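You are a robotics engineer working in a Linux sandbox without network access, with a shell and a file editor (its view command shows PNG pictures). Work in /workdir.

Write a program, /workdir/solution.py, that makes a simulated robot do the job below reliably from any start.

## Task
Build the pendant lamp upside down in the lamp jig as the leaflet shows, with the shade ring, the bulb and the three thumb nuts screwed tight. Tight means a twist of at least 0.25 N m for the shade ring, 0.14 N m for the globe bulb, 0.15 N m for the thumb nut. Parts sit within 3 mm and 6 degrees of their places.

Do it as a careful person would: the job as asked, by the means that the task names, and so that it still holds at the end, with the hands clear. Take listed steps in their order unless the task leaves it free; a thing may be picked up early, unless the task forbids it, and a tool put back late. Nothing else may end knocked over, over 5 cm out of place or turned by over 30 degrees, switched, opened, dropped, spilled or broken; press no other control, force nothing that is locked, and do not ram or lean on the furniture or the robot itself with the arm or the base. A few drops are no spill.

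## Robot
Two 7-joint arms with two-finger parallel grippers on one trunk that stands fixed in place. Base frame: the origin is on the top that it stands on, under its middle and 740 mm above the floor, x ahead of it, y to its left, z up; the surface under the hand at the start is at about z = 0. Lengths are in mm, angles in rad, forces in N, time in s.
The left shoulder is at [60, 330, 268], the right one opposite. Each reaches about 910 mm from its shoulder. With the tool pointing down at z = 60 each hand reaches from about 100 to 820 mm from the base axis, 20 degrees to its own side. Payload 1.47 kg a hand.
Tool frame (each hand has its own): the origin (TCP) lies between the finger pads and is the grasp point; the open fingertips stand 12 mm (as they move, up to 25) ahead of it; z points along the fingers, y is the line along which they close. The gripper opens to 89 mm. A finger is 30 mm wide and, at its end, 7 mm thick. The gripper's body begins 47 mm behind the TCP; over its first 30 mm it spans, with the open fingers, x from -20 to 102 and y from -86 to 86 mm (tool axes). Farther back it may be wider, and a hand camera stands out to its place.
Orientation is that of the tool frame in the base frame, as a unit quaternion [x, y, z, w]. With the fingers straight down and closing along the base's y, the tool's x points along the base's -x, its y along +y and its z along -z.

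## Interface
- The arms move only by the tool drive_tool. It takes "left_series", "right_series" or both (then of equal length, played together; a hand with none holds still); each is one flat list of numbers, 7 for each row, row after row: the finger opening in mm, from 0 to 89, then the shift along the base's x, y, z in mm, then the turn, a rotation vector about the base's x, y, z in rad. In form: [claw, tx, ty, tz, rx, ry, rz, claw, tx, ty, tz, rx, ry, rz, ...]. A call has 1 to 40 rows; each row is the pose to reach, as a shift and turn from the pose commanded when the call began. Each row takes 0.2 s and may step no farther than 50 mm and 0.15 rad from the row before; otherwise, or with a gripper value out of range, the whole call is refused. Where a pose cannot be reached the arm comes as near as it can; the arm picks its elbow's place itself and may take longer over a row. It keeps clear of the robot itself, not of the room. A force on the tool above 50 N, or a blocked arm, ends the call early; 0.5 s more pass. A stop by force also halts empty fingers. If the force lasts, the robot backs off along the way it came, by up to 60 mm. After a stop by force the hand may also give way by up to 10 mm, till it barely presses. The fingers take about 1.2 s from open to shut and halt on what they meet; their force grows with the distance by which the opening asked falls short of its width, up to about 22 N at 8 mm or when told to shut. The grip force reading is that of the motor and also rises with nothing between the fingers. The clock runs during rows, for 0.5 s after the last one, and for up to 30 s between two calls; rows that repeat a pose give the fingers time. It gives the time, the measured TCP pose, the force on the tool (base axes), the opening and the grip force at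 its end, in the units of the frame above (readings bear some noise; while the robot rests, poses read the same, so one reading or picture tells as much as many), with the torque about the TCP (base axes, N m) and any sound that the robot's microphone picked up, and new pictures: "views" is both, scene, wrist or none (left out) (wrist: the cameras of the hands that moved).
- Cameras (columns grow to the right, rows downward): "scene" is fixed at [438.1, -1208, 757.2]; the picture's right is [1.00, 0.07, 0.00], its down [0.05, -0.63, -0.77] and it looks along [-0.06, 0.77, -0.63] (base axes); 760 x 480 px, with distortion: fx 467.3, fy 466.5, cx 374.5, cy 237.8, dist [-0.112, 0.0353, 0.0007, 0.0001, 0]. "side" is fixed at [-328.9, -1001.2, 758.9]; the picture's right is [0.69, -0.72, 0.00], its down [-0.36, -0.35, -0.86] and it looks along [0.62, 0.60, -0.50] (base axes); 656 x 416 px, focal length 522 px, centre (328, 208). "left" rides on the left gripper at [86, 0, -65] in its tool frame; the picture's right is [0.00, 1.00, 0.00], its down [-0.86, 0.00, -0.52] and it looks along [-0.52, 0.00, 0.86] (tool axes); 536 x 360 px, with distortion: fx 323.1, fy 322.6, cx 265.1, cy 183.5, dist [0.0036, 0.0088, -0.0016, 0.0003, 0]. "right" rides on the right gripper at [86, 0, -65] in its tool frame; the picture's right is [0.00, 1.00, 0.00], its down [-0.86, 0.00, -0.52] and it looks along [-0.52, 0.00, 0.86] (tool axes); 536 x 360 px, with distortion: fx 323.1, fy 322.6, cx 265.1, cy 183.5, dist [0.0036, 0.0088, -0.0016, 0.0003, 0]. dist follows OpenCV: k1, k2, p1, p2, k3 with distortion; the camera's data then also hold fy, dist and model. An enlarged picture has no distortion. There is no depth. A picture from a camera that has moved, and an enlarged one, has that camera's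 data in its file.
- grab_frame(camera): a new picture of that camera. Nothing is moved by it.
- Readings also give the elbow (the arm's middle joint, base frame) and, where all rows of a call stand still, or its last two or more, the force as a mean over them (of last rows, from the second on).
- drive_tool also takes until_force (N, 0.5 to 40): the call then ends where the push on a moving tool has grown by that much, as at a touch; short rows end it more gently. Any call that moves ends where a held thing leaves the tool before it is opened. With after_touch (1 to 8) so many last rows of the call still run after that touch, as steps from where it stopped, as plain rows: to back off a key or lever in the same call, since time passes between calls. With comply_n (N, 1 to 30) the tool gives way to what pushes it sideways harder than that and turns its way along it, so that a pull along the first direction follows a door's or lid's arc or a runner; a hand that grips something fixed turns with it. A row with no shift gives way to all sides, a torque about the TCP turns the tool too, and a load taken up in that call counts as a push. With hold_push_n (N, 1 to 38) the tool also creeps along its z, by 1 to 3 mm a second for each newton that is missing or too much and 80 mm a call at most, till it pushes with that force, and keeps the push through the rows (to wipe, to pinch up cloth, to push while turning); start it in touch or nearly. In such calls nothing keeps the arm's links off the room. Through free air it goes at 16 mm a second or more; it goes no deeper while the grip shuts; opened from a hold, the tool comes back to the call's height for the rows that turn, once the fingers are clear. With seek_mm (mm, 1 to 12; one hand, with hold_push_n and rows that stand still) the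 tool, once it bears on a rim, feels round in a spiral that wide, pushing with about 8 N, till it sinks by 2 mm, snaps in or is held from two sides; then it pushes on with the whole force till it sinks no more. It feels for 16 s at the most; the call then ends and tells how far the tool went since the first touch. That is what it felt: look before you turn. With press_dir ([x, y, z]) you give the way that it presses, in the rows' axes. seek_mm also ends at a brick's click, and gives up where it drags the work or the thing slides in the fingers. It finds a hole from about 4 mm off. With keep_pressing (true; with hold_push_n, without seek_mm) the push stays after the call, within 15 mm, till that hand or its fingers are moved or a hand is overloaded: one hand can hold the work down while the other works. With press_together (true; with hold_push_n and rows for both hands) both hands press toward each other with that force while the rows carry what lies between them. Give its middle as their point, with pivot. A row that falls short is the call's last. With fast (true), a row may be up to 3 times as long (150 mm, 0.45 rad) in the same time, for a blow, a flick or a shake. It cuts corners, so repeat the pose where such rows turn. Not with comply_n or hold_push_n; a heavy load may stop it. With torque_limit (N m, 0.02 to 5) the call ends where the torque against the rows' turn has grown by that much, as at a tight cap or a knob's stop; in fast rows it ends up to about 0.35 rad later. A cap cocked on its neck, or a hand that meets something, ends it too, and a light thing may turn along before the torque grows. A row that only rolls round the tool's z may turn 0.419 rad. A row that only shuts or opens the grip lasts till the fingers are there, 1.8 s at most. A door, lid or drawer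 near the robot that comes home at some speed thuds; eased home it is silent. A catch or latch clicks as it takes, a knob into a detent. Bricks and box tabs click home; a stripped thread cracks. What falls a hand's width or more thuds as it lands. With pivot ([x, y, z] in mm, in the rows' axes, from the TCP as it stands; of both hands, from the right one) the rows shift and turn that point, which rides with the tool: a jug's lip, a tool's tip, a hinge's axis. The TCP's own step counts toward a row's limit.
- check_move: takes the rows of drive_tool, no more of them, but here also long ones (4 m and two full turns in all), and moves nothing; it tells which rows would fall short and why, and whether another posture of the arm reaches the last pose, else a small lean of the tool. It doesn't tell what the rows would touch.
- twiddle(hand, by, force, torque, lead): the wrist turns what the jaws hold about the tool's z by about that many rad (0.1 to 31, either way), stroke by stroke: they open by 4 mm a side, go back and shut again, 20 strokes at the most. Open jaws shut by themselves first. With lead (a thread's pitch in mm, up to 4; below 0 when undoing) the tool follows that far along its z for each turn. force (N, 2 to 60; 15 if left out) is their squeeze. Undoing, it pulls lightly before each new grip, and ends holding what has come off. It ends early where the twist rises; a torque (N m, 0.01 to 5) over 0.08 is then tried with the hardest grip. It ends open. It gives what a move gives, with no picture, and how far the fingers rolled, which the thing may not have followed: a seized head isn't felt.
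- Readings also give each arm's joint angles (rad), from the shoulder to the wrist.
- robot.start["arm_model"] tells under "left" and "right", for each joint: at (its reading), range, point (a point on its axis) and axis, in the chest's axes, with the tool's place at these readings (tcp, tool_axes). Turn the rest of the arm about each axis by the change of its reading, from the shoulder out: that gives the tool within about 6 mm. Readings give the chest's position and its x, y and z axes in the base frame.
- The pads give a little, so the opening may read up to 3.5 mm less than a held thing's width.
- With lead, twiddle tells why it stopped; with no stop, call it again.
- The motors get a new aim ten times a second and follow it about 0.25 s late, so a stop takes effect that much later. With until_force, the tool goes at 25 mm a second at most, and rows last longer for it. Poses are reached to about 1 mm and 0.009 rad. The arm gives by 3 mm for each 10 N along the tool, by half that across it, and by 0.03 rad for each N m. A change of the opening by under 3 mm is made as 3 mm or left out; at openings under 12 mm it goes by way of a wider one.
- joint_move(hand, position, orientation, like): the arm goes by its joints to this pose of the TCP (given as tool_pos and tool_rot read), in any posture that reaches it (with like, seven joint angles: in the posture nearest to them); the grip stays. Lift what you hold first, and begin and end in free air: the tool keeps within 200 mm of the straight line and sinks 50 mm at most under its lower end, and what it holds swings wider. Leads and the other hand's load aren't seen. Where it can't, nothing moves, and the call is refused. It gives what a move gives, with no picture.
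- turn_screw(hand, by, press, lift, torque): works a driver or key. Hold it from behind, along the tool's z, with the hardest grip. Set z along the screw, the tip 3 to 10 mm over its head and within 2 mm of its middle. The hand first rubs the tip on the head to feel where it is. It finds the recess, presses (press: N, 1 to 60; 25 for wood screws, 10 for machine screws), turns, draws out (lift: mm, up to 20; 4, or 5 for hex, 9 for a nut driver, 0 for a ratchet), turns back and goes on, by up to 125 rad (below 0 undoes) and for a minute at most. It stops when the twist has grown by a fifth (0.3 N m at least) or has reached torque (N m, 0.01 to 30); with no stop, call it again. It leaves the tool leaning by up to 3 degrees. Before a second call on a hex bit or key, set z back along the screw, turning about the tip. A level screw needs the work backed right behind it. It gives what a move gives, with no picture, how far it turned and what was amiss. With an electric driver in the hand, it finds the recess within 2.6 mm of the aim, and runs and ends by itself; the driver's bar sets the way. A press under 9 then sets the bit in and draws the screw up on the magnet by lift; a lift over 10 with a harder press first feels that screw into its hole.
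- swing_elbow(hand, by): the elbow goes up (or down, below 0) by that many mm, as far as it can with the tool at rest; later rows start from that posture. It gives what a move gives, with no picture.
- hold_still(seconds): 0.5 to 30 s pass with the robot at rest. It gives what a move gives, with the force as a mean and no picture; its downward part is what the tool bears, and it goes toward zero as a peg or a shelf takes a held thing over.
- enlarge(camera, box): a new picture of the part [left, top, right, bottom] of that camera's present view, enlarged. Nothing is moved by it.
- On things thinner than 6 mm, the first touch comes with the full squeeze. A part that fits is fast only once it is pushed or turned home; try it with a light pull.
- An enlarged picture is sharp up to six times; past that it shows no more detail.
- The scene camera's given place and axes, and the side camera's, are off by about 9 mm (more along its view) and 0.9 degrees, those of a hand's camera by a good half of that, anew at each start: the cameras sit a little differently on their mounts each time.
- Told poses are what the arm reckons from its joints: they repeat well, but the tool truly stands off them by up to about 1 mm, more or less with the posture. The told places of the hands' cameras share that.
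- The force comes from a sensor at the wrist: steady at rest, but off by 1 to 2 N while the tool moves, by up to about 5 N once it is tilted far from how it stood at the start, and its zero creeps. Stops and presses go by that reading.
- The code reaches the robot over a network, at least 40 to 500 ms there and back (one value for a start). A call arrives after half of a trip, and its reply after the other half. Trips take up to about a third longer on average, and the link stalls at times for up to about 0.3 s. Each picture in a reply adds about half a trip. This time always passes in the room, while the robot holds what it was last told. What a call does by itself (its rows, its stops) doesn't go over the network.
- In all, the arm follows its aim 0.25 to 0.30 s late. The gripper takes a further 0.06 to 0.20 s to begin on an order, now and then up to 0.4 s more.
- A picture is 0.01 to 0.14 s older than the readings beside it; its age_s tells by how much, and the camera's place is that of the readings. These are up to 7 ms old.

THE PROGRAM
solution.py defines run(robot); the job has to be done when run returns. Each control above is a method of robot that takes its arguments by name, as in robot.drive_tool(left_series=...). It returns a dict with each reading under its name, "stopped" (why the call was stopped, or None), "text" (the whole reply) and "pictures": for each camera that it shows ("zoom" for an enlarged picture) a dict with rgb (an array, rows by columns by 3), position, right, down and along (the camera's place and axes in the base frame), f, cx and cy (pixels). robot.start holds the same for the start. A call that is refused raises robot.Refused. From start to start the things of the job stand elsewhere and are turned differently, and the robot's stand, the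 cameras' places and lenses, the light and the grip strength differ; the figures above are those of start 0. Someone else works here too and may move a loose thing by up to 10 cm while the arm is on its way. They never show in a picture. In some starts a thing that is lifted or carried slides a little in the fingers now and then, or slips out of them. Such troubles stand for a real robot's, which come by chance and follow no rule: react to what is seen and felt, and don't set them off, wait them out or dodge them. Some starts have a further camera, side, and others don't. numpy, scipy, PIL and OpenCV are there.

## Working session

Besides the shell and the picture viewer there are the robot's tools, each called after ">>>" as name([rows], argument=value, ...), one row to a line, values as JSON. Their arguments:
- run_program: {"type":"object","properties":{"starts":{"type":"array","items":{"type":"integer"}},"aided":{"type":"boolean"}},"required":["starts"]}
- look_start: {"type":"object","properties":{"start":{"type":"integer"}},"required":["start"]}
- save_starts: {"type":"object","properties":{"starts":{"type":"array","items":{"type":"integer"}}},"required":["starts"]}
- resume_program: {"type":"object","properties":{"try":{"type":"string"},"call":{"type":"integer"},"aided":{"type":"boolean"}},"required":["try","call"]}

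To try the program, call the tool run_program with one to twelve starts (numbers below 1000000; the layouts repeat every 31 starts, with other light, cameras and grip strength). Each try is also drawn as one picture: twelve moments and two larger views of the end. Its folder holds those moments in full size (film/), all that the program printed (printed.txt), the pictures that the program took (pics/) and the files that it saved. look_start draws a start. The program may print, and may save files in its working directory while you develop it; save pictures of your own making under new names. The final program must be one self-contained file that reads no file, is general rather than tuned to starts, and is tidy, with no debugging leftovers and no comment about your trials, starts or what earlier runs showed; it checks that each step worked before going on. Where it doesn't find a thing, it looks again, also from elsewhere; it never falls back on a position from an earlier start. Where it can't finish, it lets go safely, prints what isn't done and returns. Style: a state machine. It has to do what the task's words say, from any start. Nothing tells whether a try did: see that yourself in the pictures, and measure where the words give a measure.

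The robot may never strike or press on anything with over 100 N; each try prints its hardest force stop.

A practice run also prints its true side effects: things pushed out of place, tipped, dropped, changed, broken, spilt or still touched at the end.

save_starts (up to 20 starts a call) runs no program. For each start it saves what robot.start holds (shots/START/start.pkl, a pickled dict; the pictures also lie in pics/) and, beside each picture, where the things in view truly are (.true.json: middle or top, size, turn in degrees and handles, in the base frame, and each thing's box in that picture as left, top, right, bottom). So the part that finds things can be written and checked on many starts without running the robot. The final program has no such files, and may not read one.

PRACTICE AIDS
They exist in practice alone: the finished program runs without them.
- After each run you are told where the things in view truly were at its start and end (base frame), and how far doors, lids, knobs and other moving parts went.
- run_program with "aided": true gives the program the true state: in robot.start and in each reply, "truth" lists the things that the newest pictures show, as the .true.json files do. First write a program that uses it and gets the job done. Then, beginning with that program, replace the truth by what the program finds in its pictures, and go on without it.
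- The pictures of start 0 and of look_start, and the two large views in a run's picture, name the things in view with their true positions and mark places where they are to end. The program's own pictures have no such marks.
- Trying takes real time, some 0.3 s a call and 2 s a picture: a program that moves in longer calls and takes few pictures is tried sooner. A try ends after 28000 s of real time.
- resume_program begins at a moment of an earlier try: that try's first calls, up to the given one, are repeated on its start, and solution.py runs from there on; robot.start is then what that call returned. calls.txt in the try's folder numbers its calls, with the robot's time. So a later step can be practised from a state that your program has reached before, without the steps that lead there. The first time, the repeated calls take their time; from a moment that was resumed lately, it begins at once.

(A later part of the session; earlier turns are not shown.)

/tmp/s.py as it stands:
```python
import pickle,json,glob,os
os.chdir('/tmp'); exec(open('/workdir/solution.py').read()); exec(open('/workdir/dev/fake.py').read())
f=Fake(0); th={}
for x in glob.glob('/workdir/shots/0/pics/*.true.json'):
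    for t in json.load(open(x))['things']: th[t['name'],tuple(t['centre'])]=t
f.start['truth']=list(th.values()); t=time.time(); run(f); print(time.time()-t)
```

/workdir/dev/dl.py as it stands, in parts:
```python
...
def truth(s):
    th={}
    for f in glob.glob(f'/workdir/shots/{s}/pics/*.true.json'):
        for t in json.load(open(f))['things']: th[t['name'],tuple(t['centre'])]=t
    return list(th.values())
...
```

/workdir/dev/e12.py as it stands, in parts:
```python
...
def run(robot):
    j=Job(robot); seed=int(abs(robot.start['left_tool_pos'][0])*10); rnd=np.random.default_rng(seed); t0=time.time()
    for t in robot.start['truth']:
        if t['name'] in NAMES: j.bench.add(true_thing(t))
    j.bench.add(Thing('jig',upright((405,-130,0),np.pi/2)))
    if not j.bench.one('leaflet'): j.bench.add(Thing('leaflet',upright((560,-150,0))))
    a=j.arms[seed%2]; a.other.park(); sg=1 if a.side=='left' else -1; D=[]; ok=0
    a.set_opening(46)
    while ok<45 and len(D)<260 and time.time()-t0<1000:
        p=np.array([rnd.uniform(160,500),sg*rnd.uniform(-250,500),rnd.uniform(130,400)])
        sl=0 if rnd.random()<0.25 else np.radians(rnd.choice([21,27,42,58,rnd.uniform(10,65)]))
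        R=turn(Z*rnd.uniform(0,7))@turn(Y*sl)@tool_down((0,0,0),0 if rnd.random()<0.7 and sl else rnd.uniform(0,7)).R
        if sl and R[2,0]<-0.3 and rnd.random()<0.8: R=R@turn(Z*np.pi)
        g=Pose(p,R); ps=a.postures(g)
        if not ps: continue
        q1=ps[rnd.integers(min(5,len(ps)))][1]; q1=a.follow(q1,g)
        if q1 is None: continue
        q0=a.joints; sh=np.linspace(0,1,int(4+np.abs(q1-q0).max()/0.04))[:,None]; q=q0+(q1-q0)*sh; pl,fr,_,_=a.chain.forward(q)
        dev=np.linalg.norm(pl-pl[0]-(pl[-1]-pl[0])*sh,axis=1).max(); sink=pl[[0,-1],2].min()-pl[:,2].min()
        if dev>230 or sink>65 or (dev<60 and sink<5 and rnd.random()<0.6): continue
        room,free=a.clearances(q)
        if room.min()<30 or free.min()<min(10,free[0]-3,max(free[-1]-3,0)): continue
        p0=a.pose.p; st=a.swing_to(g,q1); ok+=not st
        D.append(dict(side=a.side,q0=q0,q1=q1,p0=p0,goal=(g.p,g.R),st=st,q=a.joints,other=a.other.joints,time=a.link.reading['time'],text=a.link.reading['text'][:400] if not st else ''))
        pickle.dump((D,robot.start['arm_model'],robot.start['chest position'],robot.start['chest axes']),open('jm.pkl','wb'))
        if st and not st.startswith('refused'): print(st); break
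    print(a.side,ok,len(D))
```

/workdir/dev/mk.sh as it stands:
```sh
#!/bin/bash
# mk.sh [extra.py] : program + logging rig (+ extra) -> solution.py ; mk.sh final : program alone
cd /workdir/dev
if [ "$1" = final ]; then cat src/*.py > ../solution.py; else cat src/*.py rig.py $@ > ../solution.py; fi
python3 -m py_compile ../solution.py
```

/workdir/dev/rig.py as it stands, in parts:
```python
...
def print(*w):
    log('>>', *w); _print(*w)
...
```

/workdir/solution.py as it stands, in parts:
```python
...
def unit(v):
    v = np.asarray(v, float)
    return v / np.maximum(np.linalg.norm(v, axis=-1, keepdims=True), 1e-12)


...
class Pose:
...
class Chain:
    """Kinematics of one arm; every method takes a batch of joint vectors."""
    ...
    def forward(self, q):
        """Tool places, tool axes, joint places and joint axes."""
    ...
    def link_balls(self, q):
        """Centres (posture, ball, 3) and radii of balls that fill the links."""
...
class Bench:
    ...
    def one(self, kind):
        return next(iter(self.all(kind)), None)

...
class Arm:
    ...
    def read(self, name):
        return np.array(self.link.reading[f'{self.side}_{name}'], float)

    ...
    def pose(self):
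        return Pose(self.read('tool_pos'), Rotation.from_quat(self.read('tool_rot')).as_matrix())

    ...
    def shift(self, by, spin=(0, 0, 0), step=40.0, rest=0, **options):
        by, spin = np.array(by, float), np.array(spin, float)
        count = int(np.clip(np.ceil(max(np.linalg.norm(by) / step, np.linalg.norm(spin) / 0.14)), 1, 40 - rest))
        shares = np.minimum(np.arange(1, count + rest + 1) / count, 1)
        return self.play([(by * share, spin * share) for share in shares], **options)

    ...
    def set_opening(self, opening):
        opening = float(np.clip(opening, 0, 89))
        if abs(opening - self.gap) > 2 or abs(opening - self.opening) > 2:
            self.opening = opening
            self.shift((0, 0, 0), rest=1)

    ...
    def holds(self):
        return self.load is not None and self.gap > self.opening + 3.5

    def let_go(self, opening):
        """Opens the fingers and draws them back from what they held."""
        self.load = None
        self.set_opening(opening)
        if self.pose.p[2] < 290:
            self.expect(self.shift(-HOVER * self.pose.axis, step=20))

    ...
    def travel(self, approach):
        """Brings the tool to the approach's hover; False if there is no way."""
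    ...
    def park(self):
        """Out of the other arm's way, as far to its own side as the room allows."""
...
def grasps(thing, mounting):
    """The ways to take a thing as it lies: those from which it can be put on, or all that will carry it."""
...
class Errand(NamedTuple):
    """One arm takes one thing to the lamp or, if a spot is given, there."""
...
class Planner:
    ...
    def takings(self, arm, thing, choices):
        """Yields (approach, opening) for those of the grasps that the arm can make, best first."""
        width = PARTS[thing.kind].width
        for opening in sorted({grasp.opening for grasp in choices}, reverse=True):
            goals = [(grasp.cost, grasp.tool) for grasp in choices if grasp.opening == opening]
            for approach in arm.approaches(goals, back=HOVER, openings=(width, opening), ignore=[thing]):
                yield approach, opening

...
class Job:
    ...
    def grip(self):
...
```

```bash
cd /workdir; cat > /tmp/a.py <<'EOF'
exec(open('/workdir/dev/dl.py').read())
rows=[]
for f in sorted(glob.glob('/workdir/runs/031_*/jm.pkl')):
    D,model,cp,ca=pickle.load(open(f,'rb')); chest=Pose(cp,np.array(ca).T)
    for d in D:
        ch=Chain(model[d['side']],chest); q0,q1=d['q0'],d['q1']
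        def ds(q1):
            sh=np.linspace(0,1,40)[:,None]; q=q0+(q1-q0)*sh; pl,fr,_,_=ch.forward(q)
            u=unit(pl[-1]-pl[0]); t=np.clip((pl-pl[0])@u,0,np.linalg.norm(pl[-1]-pl[0]))
            return np.linalg.norm(pl-pl[0]-t[:,None]*u,axis=1).max(),pl[[0,-1],2].min()-pl[:,2].min()
        dev,sink=ds(q1); diff=np.abs(d['q']-q1).max()
        rows.append((dev,sink,diff,bool(d['st'])))
        if d['st'] or diff>0.25: print(f[-14:-7],d['side'][0],(d['st'] or 'ok')[:10],f'dev {dev:.0f} sink {sink:.0f}','q0',q0,'like',q1,'' if d['st'] and 'refus' in d['st'] else f"got {d['q']} {np.round(ds(d['q']))}",d['goal'][0].round())
r=np.array(rows); ok=r[r[:,3]==0]; print(len(r),'diff pct',np.percentile(ok[:,2],[50,75,90,95]),'sink>30:',(ok[:,1]>30).sum(),'max',ok[:,:2].max(0))
EOF
python3 /tmp/a.py | cut -c1-250
```

```text
_start0 l ok dev 57 sink 0 q0 [ 0.45 -0.89  0.98  2.92  1.02  0.26 -0.2 ] like [ 0.09 -1.47  0.25  2.64 -0.37  1.58  0.98] got [ 0.53 -1.38  0.16  2.61 -0.58  1.77  1.3 ] [21.  0.] [223. 374. 389.]
_start0 l refused: i dev 19 sink 0 q0 [ 0.61  0.19  0.47  2.03 -0.11  0.95  2.49] like [ 1.3   0.5   0.    1.18 -0.    1.83 -2.72]  [ 200. -168.  283.]
_start1 l ok dev 7 sink 0 q0 [ 0.47 -0.12  0.02  2.1  -0.24  1.57  2.44] like [ 0.82 -0.03 -0.25  1.86 -0.01  1.31  2.9 ] got [ 0.49 -0.02  0.07  1.84  0.    1.32  2.9 ] [7. 0.] [459.  79. 303.]
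_start1 l ok dev 12 sink 10 q0 [ 0.84  0.06 -0.52  1.54  0.38  1.88 -1.01] like [-0.03  0.    0.25  1.55 -0.22  1.88  2.49] got [ 0.76  0.01 -0.54  1.55 -0.21  1.89  2.49] [11.  8.] [458. 299. 392.]
start10 r ok dev 39 sink 23 q0 [ 1.1  -0.23 -0.42  2.48 -0.12  0.87  0.14] like [ 1.75 -0.02 -0.5   2.4  -0.38  1.71  2.85] got [ 1.42 -0.02 -0.17  2.41 -0.38  1.71  2.85] [36. 21.] [ 210. -176.  172.]
start10 r ok dev 46 sink 0 q0 [ 0.33 -0.31 -0.03  2.73 -0.75  0.64  1.69] like [ 0.35 -1.68 -0.    2.85 -0.12  1.19  0.88] got [ 1.43 -1.09 -0.1   2.55  2.32 -1.38 -1.2 ] [286.   0.] [ 271. -279.  372.]
start12 l refused: i dev 27 sink 0 q0 [ 1.58 -0.28 -0.41  2.29 -0.89  1.3   1.95] like [ 1.15  0.36  0.25  1.3  -0.09  1.49 -2.93]  [ 194. -228.  329.]
start12 l refused: i dev 82 sink 57 q0 [ 1.21  0.17 -0.64  1.46 -0.08  1.81  2.52] like [ 0.54  0.62  1.25  1.32 -0.58  1.59 -2.81]  [ 179. -225.  323.]
start17 r ok dev 87 sink 15 q0 [ 0.91  0.15 -0.19  2.26  1.57  0.83 -2.24] like [ 0.74 -0.01  0.25  2.15 -0.35  1.2   2.2 ] got [ 1.1  -0.01 -0.11  2.15 -0.35  1.2   2.2 ] [87. 16.] [345. -22. 197.]
start17 r ok dev 21 sink 2 q0 [-0.82  0.34  0.74  2.22  0.65  1.3  -2.44] like [ 1.06 -0.02 -0.5   1.75 -0.01  1.41 -1.03] got [ 0.79 -0.02 -0.24  1.75 -0.    1.41 -1.03] [21.  0.] [463. -82. 337.]
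start17 r ok dev 143 sink 0 q0 [-0.12  0.64  0.51  1.34 -0.08  1.94 -2.81] like [ 1.16 -1.93 -0.25  2.52 -0.41  1.79 -0.  ] got [-0.58 -1.26 -0.3   2.51  0.47  1.85 -1.44] [90.  0.] [ 202. -337.  400.]
_start2 l refused: i dev 76 sink 0 q0 [ 0.36 -0.06 -0.19  2.23  0.4   1.08 -1.96] like [ 1.38  0.24 -0.    1.44  0.    1.46  1.82]  [ 163. -206.  332.]
_start2 l refused: i dev 70 sink 4 q0 [-0.33  0.39  0.99  2.09 -0.41  1.88 -2.82] like [ 0.85  0.22  0.25  1.69  0.96  1.26 -1.76]  [ 169. -248.  353.]
_start3 l ok dev 88 sink 0 q0 [-0.48 -0.31  0.51  1.83 -0.19  1.91  2.29] like [ 2.53 -0.05 -1.    2.28 -1.07  1.36 -1.25] got [ 2.21 -0.03 -0.69  2.28 -1.06  1.35 -1.26] [87.  0.] [273. -52. 236.]
_start3 l refused: i dev 68 sink 40 q0 [ 0.33 -0.42  0.77  2.63 -0.09  1.41  2.57] like [ 0.19 -0.89  1.25  2.95  0.86  0.24  0.31]  [284.  44. 163.]
_start5 l ok dev 82 sink 0 q0 [-0.   -0.13  0.01  2.08 -0.17  1.73  2.84] like [ 1.57  0.01 -0.5   1.71  0.01  1.42 -2.62] got [ 1.    0.01  0.07  1.71 -0.    1.42 -2.62] [82.  0.] [291. -93. 338.]
_start7 r ok dev 29 sink 0 q0 [ 1.94  0.23 -0.94  1.64  0.03  1.71  2.68] like [ 0.49 -0.01  0.25  2.27  1.13  1.22 -2.02] got [ 0.81 -0.01 -0.07  2.27  1.13  1.22 -2.01] [29.  1.] [252.  94. 233.]
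_start7 r ok dev 72 sink 0 q0 [ 0.04 -0.09  0.42  2.34  0.48  1.   -2.03] like [-0.51 -1.59  0.    2.78  0.18  1.24 -0.25] got [ 0.31 -1.03 -0.1   2.4   2.7  -1.13 -2.6 ] [294.   0.] [ 264. -400.  381.]
_start8 l stopped (l dev 37 sink 35 q0 [-0.95 -1.    0.23  2.63  1.16  1.6   2.33] like [ 0.36 -1.52  0.25  2.89  0.51  0.91 -0.33] got [ 0.55 -1.46  0.12  2.9   0.19  0.86  0.05] [45. 41.] [268. 140. 371.]
513 diff pct [0.03 0.06 0.1  0.15] sink>30: 26 max [211.03  62.07]
```

```bash
cd /workdir && cat > /tmp/a.py <<'EOF'
exec(open('/workdir/dev/dl.py').read())
m=[]
for f in sorted(glob.glob('/workdir/runs/031_*/jm.pkl')):
    D,model,cp,ca=pickle.load(open(f,'rb')); chest=Pose(cp,np.array(ca).T)
    for d in D:
        ch=Chain(model[d['side']],chest); c,r=ch.link_balls(d['q'][None]); k=(c[0,:,0]-r).argmin()
        m.append(((c[0,:,0]-r).min(),*c[0,k],d['q'][1],bool(d['st']),int(f.split('start')[1].split('/')[0])))
m=np.array(sorted(m)); print(m[:14].round(1))
EOF
python3 /tmp/a.py
python3 - <<'EOF'
s=open('/workdir/dev/e12.py').read()
s=s.replace("    a=j.arms[seed%2]; a.other.park(); sg=1 if a.side=='left' else -1; D=[]; ok=0\n    a.set_opening(46)\n","""    D=[]; ok=0; kind=['bulb','socket','ring'][seed%3]
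    for kind in (kind,'ring','collar','sleeve'):
        t=j.bench.one(kind)
        if not t or (kind=='socket' and t.pose.tilt>0.3): continue
        tk=[(a,*x) for a in j.arms for x in islice(j.planner.takings(a,t,grasps(t,False)),1)]
        if not tk: continue
        a,ap,op=min(tk,key=lambda x:x[1].cost); j.errand=Errand(a,t,op,ap); a.other.park(); a.set_opening(op)
        try:
            if not a.travel(ap): continue
            j.goal=ap.goal; j.grip(); break
        except Trouble as e: print(e); a.let_go(op); j.bench.things.remove(t)
    sg=1 if a.side=='left' else -1; print(kind,a.gap); a.shift(120*Z)
""")
s=s.replace("p=np.array([rnd.uniform(160,500),sg*rnd.uniform(-250,500),rnd.uniform(130,400)])","p=np.array([rnd.uniform(170,480),sg*rnd.uniform(-150,450),rnd.uniform(90,380)])")
s=s.replace("if q1 is None: continue","if q1 is None or q1[1]<-0.95: continue")
s=s.replace("other=a.other.joints,","other=a.other.joints,gap=a.gap,kind=kind,holds=a.holds(),")
s=s.replace("ok<45","ok<40")
open('/workdir/dev/e12.py','w').write(s)
EOF
cat dev/src/*.py dev/e12.py > solution.py && python3 /tmp/s.py
```

```text
[[-302.2 -217.2  367.9  370.2   -1.3    0.     3. ]
 [-290.3 -205.3 -314.6  402.1   -1.3    0.    15. ]
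 [-289.7 -204.7  265.7  388.2   -1.3    0.    19. ]
 [-282.5 -197.5  368.3  412.7   -1.2    0.     3. ]
 [-279.4 -194.4  319.9  422.3   -1.2    0.     8. ]
 [-278.  -193.   197.7  352.8   -1.5    0.     3. ]
 [-273.9 -188.9  361.2  428.5   -1.2    0.     1. ]
 [-271.9 -186.9  472.7  353.4   -1.5    1.     8. ]
 [-270.5 -185.5 -401.   420.6   -1.2    0.    15. ]
 [-269.6 -184.6 -234.1  407.9   -1.3    0.    10. ]
 [-269.6 -184.6  462.6  374.    -1.4    0.     0. ]
 [-257.8 -172.8 -194.8  395.1   -1.3    0.    17. ]
 [-257.4 -172.4 -386.1  445.5   -1.1    0.    10. ]
 [-256.1 -171.1 -348.8  454.6   -1.     0.    15. ]]
the fingers have missed the ring
the fingers have missed the collar
the fingers have missed the sleeve
sleeve 72.0
left 40 40
3.6208462715148926
```

>>> run_program(starts=[0,1,2,3,5,7,10,12,13,15], aided=true)

```text
start 0: the program ran to its end; ended at 96 s after 32 calls; force stops 0; side effects: none; picture: runs/032_start0/film.png
truly, at the start (base frame, mm): lamp socket middle [387.0, -407.0, 51.0], turned -43.0 degrees; neck sleeve middle [492.0, -92.0, 16.0], turned -145.0 degrees; brass collar middle [132.0, -182.0, 6.0], turned -63.0 degrees; dome shade middle [530.0, 261.0, 47.0], turned -130.0 degrees; heat washer middle [384.0, -11.0, 17.0], turned -72.0 degrees; wire guard middle [572.0, -631.0, 34.0], turned 39.0 degrees; shade ring middle [241.0, 95.0, 7.0], turned -123.0 degrees; globe bulb middle [311.0, -187.0, 20.0], turned 36.0 degrees; thumb nut middle [345.0, -131.0, 8.0], turned 23.0 degrees; thumb nut middle [319.0, -385.0, 8.0], turned 21.0 degrees; thumb nut middle [483.0, -176.0, 8.0], turned 51.0 degrees; socket block middle [485.0, -310.0, 19.0], turned -90.0 degrees; washer rest middle [384.0, -11.0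, 8.0], turned -72.0 degrees; lamp leaflet middle [663.0, -188.0, 133.0], turned -87.0 degrees
truly, at the end (base frame, mm): lamp socket middle [387.0, -407.0, 51.0], turned -43.0 degrees; neck sleeve middle [492.0, -92.0, 16.0], turned -145.0 degrees; brass collar middle [132.0, -182.0, 6.0], turned -63.0 degrees; dome shade middle [530.0, 261.0, 47.0], turned -130.0 degrees; heat washer middle [384.0, -11.0, 17.0], turned -72.0 degrees; wire guard middle [572.0, -631.0, 34.0], turned 39.0 degrees; shade ring middle [197.0, -38.0, 7.0], turned -113.0 degrees; globe bulb middle [311.0, -187.0, 20.0], turned 36.0 degrees; thumb nut middle [345.0, -131.0, 8.0], turned 23.0 degrees; thumb nut middle [319.0, -385.0, 8.0], turned 21.0 degrees; thumb nut middle [483.0, -176.0, 8.0], turned 51.0 degrees; washer rest middle [384.0, -11.0, 8.0], turned -72.0 degrees; socket block middle [485.0, -310.0, 19.0], turned -90.0 degrees
ring 54.0
stopped (right hand): the held thing left the tool; the commanded pose is now the measured one
right 18 23

start 1: the program ran to its end; ended at 154 s after 51 calls; force stops 0; side effects: pd bulb is still touched; picture: runs/032_start1/film.png
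truly, at the start (base frame, mm): lamp socket middle [502.0, -183.0, 51.0], turned -158.0 degrees; neck sleeve middle [327.0, -411.0, 16.0], turned 162.0 degrees; brass collar middle [502.0, -27.0, 6.0], turned 9.0 degrees; dome shade middle [512.0, 290.0, 47.0], turned -158.0 degrees; heat washer middle [382.0, 32.0, 17.0], turned -110.0 degrees; wire guard middle [409.0, -668.0, 34.0], turned -149.0 degrees; shade ring middle [247.0, -192.0, 7.0], turned 172.0 degrees; globe bulb middle [466.0, -468.0, 20.0], turned -167.0 degrees; thumb nut middle [302.0, -75.0, 8.0], turned 166.0 degrees; thumb nut middle [150.0, 46.0, 8.0], turned 26.0 degrees; thumb nut middle [231.0, -323.0, 8.0], turned -87.0 degrees; washer rest middle [382.0, 32.0, 8.0], turned -110.0 degrees; lamp leaflet middle [674.0, -150.0, 133.0], turned -90.0 degrees; socket block middle [485.0, -310.0, 19.0], turned -90.0 degrees
truly, at the end (base frame, mm): lamp socket middle [502.0, -183.0, 51.0], turned -158.0 degrees; neck sleeve middle [327.0, -411.0, 16.0], turned 162.0 degrees; brass collar middle [502.0, -27.0, 6.0], turned 9.0 degrees; dome shade middle [512.0, 290.0, 47.0], turned -158.0 degrees; heat washer middle [382.0, 32.0, 17.0], turned -110.0 degrees; wire guard middle [409.0, -668.0, 34.0], turned -149.0 degrees; shade ring middle [247.0, -192.0, 7.0], turned 172.0 degrees; globe bulb middle [226.0, -166.0, 349.0], turned -96.0 degrees; thumb nut middle [302.0, -75.0, 8.0], turned 166.0 degrees; thumb nut middle [150.0, 46.0, 8.0], turned 26.0 degrees; thumb nut middle [231.0, -323.0, 8.0], turned -87.0 degrees; washer rest middle [382.0, 32.0, 8.0], turned -110.0 degrees
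bulb 46.0
right 40 42

start 2: the program ran to its end; ended at 164 s after 55 calls; force stops 0; side effects: pd socket is still touched; picture: runs/032_start2/film.png
truly, at the start (base frame, mm): lamp socket middle [512.0, -194.0, 51.0], turned -126.0 degrees; neck sleeve middle [314.0, -227.0, 16.0], turned -125.0 degrees; brass collar middle [163.0, 20.0, 6.0], turned 68.0 degrees; dome shade middle [540.0, 258.0, 47.0], turned -170.0 degrees; heat washer middle [386.0, -6.0, 17.0], turned -76.0 degrees; wire guard middle [512.0, -582.0, 34.0], turned 10.0 degrees; shade ring middle [515.0, -29.0, 7.0], turned 130.0 degrees; globe bulb middle [387.0, -403.0, 20.0], turned -112.0 degrees; thumb nut middle [253.0, 97.0, 8.0], turned -40.0 degrees; thumb nut middle [246.0, -411.0, 8.0], turned -171.0 degrees; thumb nut middle [259.0, -66.0, 8.0], turned -53.0 degrees; socket block middle [485.0, -310.0, 19.0], turned -90.0 degrees; lamp leaflet middle [674.0, -150.0, 133.0], turned -90.0 degrees; washer rest middle [386.0, -6.0, 8.0], turned -76.0 degrees
truly, at the end (base frame, mm): lamp socket middle [406.0, 39.0, 164.0], turned -1.0 degrees; neck sleeve middle [314.0, -227.0, 16.0], turned -125.0 degrees; brass collar middle [163.0, 20.0, 6.0], turned 68.0 degrees; dome shade middle [540.0, 258.0, 47.0], turned -170.0 degrees; heat washer middle [386.0, -6.0, 17.0], turned -76.0 degrees; wire guard middle [512.0, -582.0, 34.0], turned 10.0 degrees; shade ring middle [515.0, -29.0, 7.0], turned 130.0 degrees; globe bulb middle [387.0, -403.0, 20.0], turned -112.0 degrees; thumb nut middle [253.0, 97.0, 8.0], turned -40.0 degrees; thumb nut middle [246.0, -411.0, 8.0], turned -171.0 degrees; thumb nut middle [259.0, -66.0, 8.0], turned -53.0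 degrees; washer rest middle [386.0, -6.0, 8.0], turned -76.0 degrees; lamp leaflet middle [674.0, -150.0, 133.0], turned -90.0 degrees; socket block middle [485.0, -310.0, 19.0], turned -90.0 degrees
socket 38.2
left 40 46

start 3: the program ran to its end; ended at 67 s after 27 calls; force stops 0; side effects: pd bulb is still touched; pressed on porch walls with the arm or base; picture: runs/032_start3/film.png
truly, at the start (base frame, mm): lamp socket middle [346.0, -406.0, 51.0], turned -2.0 degrees; neck sleeve middle [465.0, 3.0, 16.0], turned 21.0 degrees; brass collar middle [223.0, -62.0, 6.0], turned -178.0 degrees; dome shade middle [557.0, 316.0, 47.0], turned 140.0 degrees; heat washer middle [329.0, 38.0, 17.0], turned -87.0 degrees; wire guard middle [561.0, -603.0, 34.0], turned -94.0 degrees; shade ring middle [478.0, -99.0, 7.0], turned -64.0 degrees; globe bulb middle [354.0, -219.0, 20.0], turned -21.0 degrees; thumb nut middle [468.0, -179.0, 8.0], turned 81.0 degrees; thumb nut middle [375.0, -334.0, 8.0], turned -17.0 degrees; thumb nut middle [276.0, -122.0, 8.0], turned 36.0 degrees; socket block middle [485.0, -310.0, 19.0], turned -90.0 degrees; washer rest middle [329.0, 38.0, 8.0], turned -87.0 degrees; lamp leaflet middle [674.0, -150.0, 133.0], turned -90.0 degrees
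truly, at the end (base frame, mm): lamp socket middle [346.0, -406.0, 51.0], turned -2.0 degrees; neck sleeve middle [465.0, 3.0, 16.0], turned 21.0 degrees; brass collar middle [223.0, -62.0, 6.0], turned -178.0 degrees; dome shade middle [557.0, 316.0, 47.0], turned 140.0 degrees; heat washer middle [329.0, 38.0, 17.0], turned -87.0 degrees; wire guard middle [561.0, -603.0, 34.0], turned -94.0 degrees; shade ring middle [478.0, -99.0, 7.0], turned -64.0 degrees; globe bulb middle [456.0, 246.0, 274.0], turned -129.0 degrees; thumb nut middle [468.0, -179.0, 8.0], turned 81.0 degrees; thumb nut middle [375.0, -334.0, 8.0], turned -17.0 degrees; thumb nut middle [276.0, -122.0, 8.0], turned 36.0 degrees; washer rest middle [329.0, 38.0, 8.0], turned -87.0 degrees
bulb 47.4
stopped (left hand): the arm was blocked (forearm on something outside); the commanded pose is now the measured one
left 14 18

start 5: the program ran to its end; ended at 113 s after 33 calls; force stops 0; side effects: pd socket is still touched; picture: runs/032_start5/film.png
truly, at the start (base frame, mm): lamp socket middle [327.0, -210.0, 51.0], turned 174.0 degrees; neck sleeve middle [198.0, 29.0, 16.0], turned 149.0 degrees; brass collar middle [202.0, -179.0, 6.0], turned 36.0 degrees; dome shade middle [472.0, 285.0, 47.0], turned -3.0 degrees; heat washer middle [381.0, 7.0, 17.0], turned -73.0 degrees; wire guard middle [417.0, -596.0, 34.0], turned 92.0 degrees; shade ring middle [509.0, 54.0, 7.0], turned -92.0 degrees; globe bulb middle [410.0, -338.0, 20.0], turned -19.0 degrees; thumb nut middle [342.0, -132.0, 8.0], turned 98.0 degrees; thumb nut middle [300.0, -393.0, 8.0], turned 118.0 degrees; thumb nut middle [490.0, -112.0, 8.0], turned -99.0 degrees; socket block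 middle [485.0, -310.0, 19.0], turned -90.0 degrees; lamp leaflet middle [646.0, -206.0, 133.0], turned -87.0 degrees; washer rest middle [381.0, 7.0, 8.0], turned -73.0 degrees
truly, at the end (base frame, mm): lamp socket middle [398.0, 115.0, 60.0], turned 136.0 degrees; neck sleeve middle [198.0, 29.0, 16.0], turned 149.0 degrees; brass collar middle [202.0, -179.0, 6.0], turned 36.0 degrees; dome shade middle [472.0, 285.0, 47.0], turned -3.0 degrees; heat washer middle [381.0, 7.0, 17.0], turned -73.0 degrees; wire guard middle [417.0, -596.0, 34.0], turned 92.0 degrees; shade ring middle [509.0, 54.0, 7.0], turned -92.0 degrees; globe bulb middle [410.0, -338.0, 20.0], turned -19.0 degrees; thumb nut middle [342.0, -132.0, 8.0], turned 98.0 degrees; thumb nut middle [300.0, -393.0, 8.0], turned 118.0 degrees; thumb nut middle [490.0, -112.0, 8.0], turned -99.0 degrees; washer rest middle [381.0, 7.0, 8.0], turned -73.0 degrees; lamp leaflet middle [646.0, -206.0, 133.0], turned -87.0 degrees; socket block middle [485.0, -310.0, 19.0], turned -90.0 degrees
socket 38.1
right 22 24

start 7: the program ran to its end; ended at 109 s after 48 calls; force stops 0; side effects: pd bulb is still touched; picture: runs/032_start7/film.png
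truly, at the start (base frame, mm): lamp socket middle [353.0, -376.0, 51.0], turned 1.0 degrees; neck sleeve middle [211.0, 26.0, 16.0], turned -131.0 degrees; brass collar middle [200.0, -150.0, 6.0], turned -50.0 degrees; dome shade middle [502.0, 248.0, 47.0], turned -93.0 degrees; heat washer middle [359.0, 15.0, 17.0], turned -70.0 degrees; wire guard middle [506.0, -532.0, 34.0], turned 96.0 degrees; shade ring middle [477.0, -119.0, 7.0], turned -71.0 degrees; globe bulb middle [334.0, -200.0, 20.0], turned 0.0 degrees; thumb nut middle [121.0, -181.0, 8.0], turned 180.0 degrees; thumb nut middle [536.0, -24.0, 8.0], turned 7.0 degrees; thumb nut middle [390.0, -267.0, 8.0], turned 70.0 degrees; washer rest middle [359.0, 15.0, 8.0], turned -70.0 degrees; socket block middle [485.0, -310.0, 19.0], turned -90.0 degrees; lamp leaflet middle [679.0, -145.0, 133.0], turned -89.0 degrees
truly, at the end (base frame, mm): lamp socket middle [353.0, -376.0, 51.0], turned 1.0 degrees; neck sleeve middle [211.0, 26.0, 16.0], turned -131.0 degrees; brass collar middle [200.0, -150.0, 6.0], turned -50.0 degrees; dome shade middle [502.0, 248.0, 47.0], turned -93.0 degrees; heat washer middle [359.0, 15.0, 17.0], turned -70.0 degrees; wire guard middle [506.0, -532.0, 34.0], turned 96.0 degrees; shade ring middle [477.0, -119.0, 7.0], turned -71.0 degrees; globe bulb middle [307.0, 176.0, 205.0], turned 149.0 degrees; thumb nut middle [121.0, -181.0, 8.0], turned 180.0 degrees; thumb nut middle [536.0, -24.0, 8.0], turned 7.0 degrees; thumb nut middle [390.0, -267.0, 8.0], turned 70.0 degrees; washer rest middle [359.0, 15.0, 8.0], turned -70.0 degrees
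bulb 46.1
stopped (left hand): the arm was blocked (forearm on something outside); the commanded pose is now the measured one
left 27 39

start 10: the program ran to its end; ended at 172 s after 56 calls; force stops 0; side effects: pd ring is still touched; picture: runs/032_start10/film.png
truly, at the start (base frame, mm): lamp socket middle [527.0, -205.0, 23.0], turned -114.0 degrees; neck sleeve middle [439.0, 38.0, 16.0], turned -3.0 degrees; brass collar middle [304.0, -277.0, 6.0], turned -16.0 degrees; dome shade middle [480.0, 237.0, 47.0], turned 79.0 degrees; heat washer middle [261.0, -98.0, 17.0], turned -113.0 degrees; wire guard middle [515.0, -561.0, 34.0], turned -5.0 degrees; shade ring middle [280.0, 9.0, 7.0], turned 51.0 degrees; globe bulb middle [361.0, -397.0, 20.0], turned -23.0 degrees; thumb nut middle [243.0, -475.0, 8.0], turned -30.0 degrees; thumb nut middle [529.0, -136.0, 8.0], turned 168.0 degrees; thumb nut middle [175.0, -384.0, 8.0], turned -30.0 degrees; lamp leaflet middle [672.0, -168.0, 133.0], turned -89.0 degrees; socket block middle [485.0, -312.0, 19.0], turned -91.0 degrees; washer rest middle [261.0, -98.0, 8.0], turned -113.0 degrees
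truly, at the end (base frame, mm): lamp socket middle [527.0, -205.0, 23.0], turned -114.0 degrees; neck sleeve middle [439.0, 38.0, 16.0], turned -3.0 degrees; brass collar middle [304.0, -277.0, 6.0], turned -16.0 degrees; dome shade middle [480.0, 237.0, 47.0], turned 79.0 degrees; heat washer middle [261.0, -98.0, 17.0], turned -113.0 degrees; wire guard middle [515.0, -561.0, 34.0], turned -5.0 degrees; shade ring middle [411.0, 119.0, 267.0], turned 152.0 degrees; globe bulb middle [361.0, -397.0, 20.0], turned -23.0 degrees; thumb nut middle [243.0, -475.0, 8.0], turned -30.0 degrees; thumb nut middle [529.0, -136.0, 8.0], turned 168.0 degrees; thumb nut middle [175.0, -384.0, 8.0], turned -30.0 degrees; washer rest middle [261.0, -98.0, 8.0], turned -113.0 degrees; lamp leaflet middle [672.0, -168.0, 133.0], turned -89.0 degrees
ring 55.9
left 40 47

start 12: the program ran to its end; ended at 173 s after 58 calls; force stops 0; side effects: pd bulb is still touched; picture: runs/032_start12/film.png
truly, at the start (base frame, mm): lamp socket middle [257.0, -343.0, 51.0], turned -154.0 degrees; neck sleeve middle [180.0, -88.0, 16.0], turned 162.0 degrees; brass collar middle [279.0, -138.0, 6.0], turned -99.0 degrees; dome shade middle [457.0, 285.0, 47.0], turned -135.0 degrees; heat washer middle [377.0, 26.0, 17.0], turned -102.0 degrees; wire guard middle [510.0, -548.0, 34.0], turned -12.0 degrees; shade ring middle [482.0, -185.0, 7.0], turned 174.0 degrees; globe bulb middle [284.0, -236.0, 20.0], turned 90.0 degrees; thumb nut middle [241.0, 20.0, 8.0], turned 131.0 degrees; thumb nut middle [340.0, -368.0, 8.0], turned 82.0 degrees; thumb nut middle [327.0, -495.0, 8.0], turned -5.0 degrees; washer rest middle [377.0, 26.0, 8.0], turned -102.0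 degrees; lamp leaflet middle [659.0, -133.0, 133.0], turned -95.0 degrees; socket block middle [485.0, -310.0, 19.0], turned -90.0 degrees
truly, at the end (base frame, mm): lamp socket middle [257.0, -343.0, 51.0], turned -154.0 degrees; neck sleeve middle [180.0, -88.0, 16.0], turned 162.0 degrees; brass collar middle [279.0, -138.0, 6.0], turned -99.0 degrees; dome shade middle [457.0, 285.0, 47.0], turned -135.0 degrees; heat washer middle [377.0, 26.0, 17.0], turned -102.0 degrees; wire guard middle [510.0, -548.0, 34.0], turned -12.0 degrees; shade ring middle [482.0, -185.0, 7.0], turned 174.0 degrees; globe bulb middle [371.0, 313.0, 140.0], turned -36.0 degrees; thumb nut middle [241.0, 20.0, 8.0], turned 131.0 degrees; thumb nut middle [340.0, -368.0, 8.0], turned 82.0 degrees; thumb nut middle [327.0, -495.0, 8.0], turned -5.0 degrees; washer rest middle [377.0, 26.0, 8.0], turned -102.0 degrees
bulb 46.0
left 40 49

start 13: the program ran to its end; ended at 170 s after 56 calls; force stops 0; side effects: pd ring is still touched; picture: runs/032_start13/film.png
truly, at the start (base frame, mm): lamp socket middle [566.0, -278.0, 36.0], turned 89.0 degrees; neck sleeve middle [194.0, 82.0, 16.0], turned 105.0 degrees; brass collar middle [255.0, -194.0, 6.0], turned -55.0 degrees; dome shade middle [495.0, 233.0, 47.0], turned -69.0 degrees; heat washer middle [346.0, 7.0, 17.0], turned -56.0 degrees; wire guard middle [577.0, -581.0, 34.0], turned 25.0 degrees; shade ring middle [394.0, -248.0, 7.0], turned -13.0 degrees; globe bulb middle [418.0, -339.0, 20.0], turned -15.0 degrees; thumb nut middle [278.0, -89.0, 8.0], turned -124.0 degrees; thumb nut middle [152.0, -78.0, 8.0], turned -96.0 degrees; thumb nut middle [278.0, -264.0, 8.0], turned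 -156.0 degrees; washer rest middle [346.0, 7.0, 8.0], turned -56.0 degrees; lamp leaflet middle [679.0, -150.0, 133.0], turned -89.0 degrees; socket block middle [485.0, -310.0, 19.0], turned -90.0 degrees
truly, at the end (base frame, mm): lamp socket middle [566.0, -278.0, 36.0], turned 89.0 degrees; neck sleeve middle [194.0, 82.0, 16.0], turned 105.0 degrees; brass collar middle [255.0, -194.0, 6.0], turned -55.0 degrees; dome shade middle [495.0, 233.0, 47.0], turned -69.0 degrees; heat washer middle [346.0, 7.0, 17.0], turned -56.0 degrees; wire guard middle [577.0, -581.0, 34.0], turned 25.0 degrees; shade ring middle [399.0, -161.0, 308.0], turned -46.0 degrees; globe bulb middle [400.0, -367.0, 20.0], turned 153.0 degrees; thumb nut middle [278.0, -89.0, 8.0], turned -124.0 degrees; thumb nut middle [152.0, -78.0, 8.0], turned -96.0 degrees; thumb nut middle [278.0, -264.0, 8.0], turned -156.0 degrees; socket block middle [485.0, -310.0, 19.0], turned -90.0 degrees; washer rest middle [346.0, 7.0, 8.0], turned -56.0 degrees; lamp leaflet middle [679.0, -150.0, 133.0], turned -89.0 degrees
ring 56.0
right 37 47

start 15: the program ran to its end; ended at 79 s after 27 calls; force stops 0; side effects: pd bulb is still touched; picture: runs/032_start15/film.png
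truly, at the start (base frame, mm): lamp socket middle [556.0, -132.0, 24.0], turned -7.0 degrees; neck sleeve middle [315.0, -146.0, 16.0], turned -167.0 degrees; brass collar middle [367.0, -272.0, 6.0], turned -90.0 degrees; dome shade middle [432.0, 283.0, 47.0], turned -94.0 degrees; heat washer middle [271.0, -31.0, 17.0], turned -82.0 degrees; wire guard middle [289.0, -583.0, 34.0], turned -107.0 degrees; shade ring middle [313.0, 86.0, 7.0], turned -109.0 degrees; globe bulb middle [246.0, -300.0, 20.0], turned 154.0 degrees; thumb nut middle [433.0, 8.0, 8.0], turned -156.0 degrees; thumb nut middle [321.0, -409.0, 8.0], turned -106.0 degrees; thumb nut middle [546.0, -417.0, 8.0], turned 116.0 degrees; socket block middle [487.0, -295.0, 19.0], turned -91.0 degrees; lamp leaflet middle [674.0, -150.0, 133.0], turned -90.0 degrees; washer rest middle [271.0, -31.0, 8.0], turned -82.0 degrees
truly, at the end (base frame, mm): lamp socket middle [556.0, -132.0, 24.0], turned -7.0 degrees; neck sleeve middle [315.0, -146.0, 16.0], turned -167.0 degrees; brass collar middle [367.0, -272.0, 6.0], turned -90.0 degrees; dome shade middle [432.0, 283.0, 47.0], turned -94.0 degrees; heat washer middle [271.0, -31.0, 17.0], turned -82.0 degrees; wire guard middle [289.0, -583.0, 34.0], turned -107.0 degrees; shade ring middle [313.0, 86.0, 7.0], turned -109.0 degrees; globe bulb middle [443.0, 345.0, 242.0], turned 134.0 degrees; thumb nut middle [433.0, 8.0, 8.0], turned -156.0 degrees; thumb nut middle [321.0, -409.0, 8.0], turned -106.0 degrees; thumb nut middle [546.0, -417.0, 8.0], turned 116.0 degrees
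bulb 47.3
stopped (left hand): the arm was blocked (forearm on something outside); the commanded pose is now the measured one
left 16 18
```

```bash
cd /workdir; cat > /tmp/a.py <<'EOF'
exec(open('/workdir/dev/dl.py').read())
m=[]
for f in sorted(glob.glob('/workdir/runs/03[12]_*/jm.pkl')):
    D,model,cp,ca=pickle.load(open(f,'rb')); chest=Pose(cp,np.array(ca).T); S=int(f.split('start')[1].split('/')[0])
    lb=max(520,max(t['centre'][1] for t in truth(S))+190)
    for d in D:
        if d['side']!='left' or (d['st'] and 'refus' in d['st']): continue
        ch=Chain(model[d['side']],chest); c,r=ch.link_balls(d['q'][None]); k=(c[0,:,1]+r).argmax()
        if d['st']:
            print(f[-18:-7],'q0',d['q0'],'like',d['q1'],'at',d['q'],'lb',lb); print(np.column_stack([c[0],r,c[0,:,1]+r]).round().astype(int).tolist())
            sh=np.linspace(0,1,30)[:,None]; cc,_=ch.link_balls(d['q0']+(d['q1']-d['q0'])*sh); print('  planned max y',(cc[...,1]+r).max().round(), 'share',((d['q']-d['q0'])/(d['q1']-d['q0'])).round(2))
        m.append(((c[0,:,1]+r).max(),k,*c[0,k],bool(d['st']),S))
m=np.array(sorted(m)[::-1]); print(m[:12].round())
EOF
python3 /tmp/a.py
```

```text
/031_start8 q0 [-0.95 -1.    0.23  2.63  1.16  1.6   2.33] like [ 0.36 -1.52  0.25  2.89  0.51  0.91 -0.33] at [ 0.55 -1.46  0.12  2.9   0.19  0.86  0.05] lb 520
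[[-27, 383, 280, 75, 458], [-114, 436, 292, 70, 506], [-187, 473, 353, 85, 558], [-182, 458, 433, 70, 528], [-115, 415, 443, 55, 470], [-48, 372, 453, 55, 427], [18, 329, 463, 60, 389], [85, 286, 474, 70, 356], [129, 261, 530, 62, 323], [157, 240, 499, 50, 290]]
  planned max y 511.0 share [ 1.14  0.88 -5.24  1.02  1.5   1.07  0.86]
032_start15 q0 [ 0.06 -0.94 -0.23  2.96 -1.41  0.43  1.43] like [ 1.26 -0.25 -0.5   2.3   0.12  1.76 -2.55] at [ 0.43 -1.06 -0.99  3.02 -0.85  0.22 -0.04] lb 520
[[-21, 368, 318, 75, 443], [-102, 405, 369, 70, 475], [-140, 472, 437, 85, 557], [-82, 518, 468, 70, 588], [-14, 495, 434, 55, 550], [55, 472, 400, 55, 527], [123, 449, 365, 60, 509], [192, 427, 331, 70, 497], [238, 418, 391, 62, 480], [273, 405, 362, 50, 455]]
  planned max y 506.0 share [ 0.32 -0.17  2.85 -0.1   0.37 -0.16  0.37]
/032_start3 q0 [ 0.93  0.38 -0.99  1.5  -0.09  2.04  2.51] like [ 2.13 -0.25 -1.25  2.26 -0.29  0.98 -2.94] at [ 1.29 -0.69 -0.72  2.39 -0.95  1.22  1.37] lb 520
[[42, 393, 347, 75, 468], [24, 456, 426, 70, 526], [50, 490, 519, 85, 575], [101, 486, 581, 70, 556], [155, 430, 563, 55, 485], [209, 374, 544, 55, 429], [262, 318, 526, 60, 378], [316, 262, 507, 70, 332], [359, 199, 513, 62, 261], [379, 209, 472, 50, 259]]
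  planned max y 443.0 share [ 0.3   1.7  -1.01  1.16  4.39  0.78  0.21]
/032_start7 q0 [ 0.01 -0.    0.12  2.06 -0.33  2.04  1.62] like [ 1.51 -0.06 -0.5   2.13  0.29  1.43 -2.48] at [ 0.63 -1.23  0.1   3.12 -0.16  0.65 -0.32] lb 520
[[-18, 387, 303, 75, 462], [-97, 443, 337, 70, 513], [-152, 477, 416, 85, 562], [-120, 444, 482, 70, 514], [-59, 399, 457, 55, 454], [3, 355, 432, 55, 410], [64, 310, 407, 60, 370], [125, 265, 382, 70, 335], [166, 216, 424, 62, 278], [192, 206, 386, 50, 256]]
  planned max y 413.0 share [ 0.41 20.26  0.03 16.81  0.26  2.27  0.47]
[[ 588.    3.  -82.  518.  468.    1.   15.]
 [ 575.    2.   50.  490.  519.    1.    3.]
 [ 562.    2. -152.  477.  416.    1.    7.]
 [ 558.    2. -187.  473.  353.    1.    8.]
 [ 548.    2. -185.  463.  374.    0.    0.]
 [ 518.    2.  -78.  433.  511.    0.   12.]
 [ 518.    7.  543.  448.  549.    0.    2.]
 [ 517.    2.  -32.  432.  532.    0.    0.]
 [ 515.    2. -122.  430.  481.    0.   19.]
 [ 512.    8.  234.  450.  502.    0.    0.]
 [ 511.    8.  378.  449.  503.    0.    2.]
 [ 511.    8.  237.  449.  513.    0.    8.]]
```

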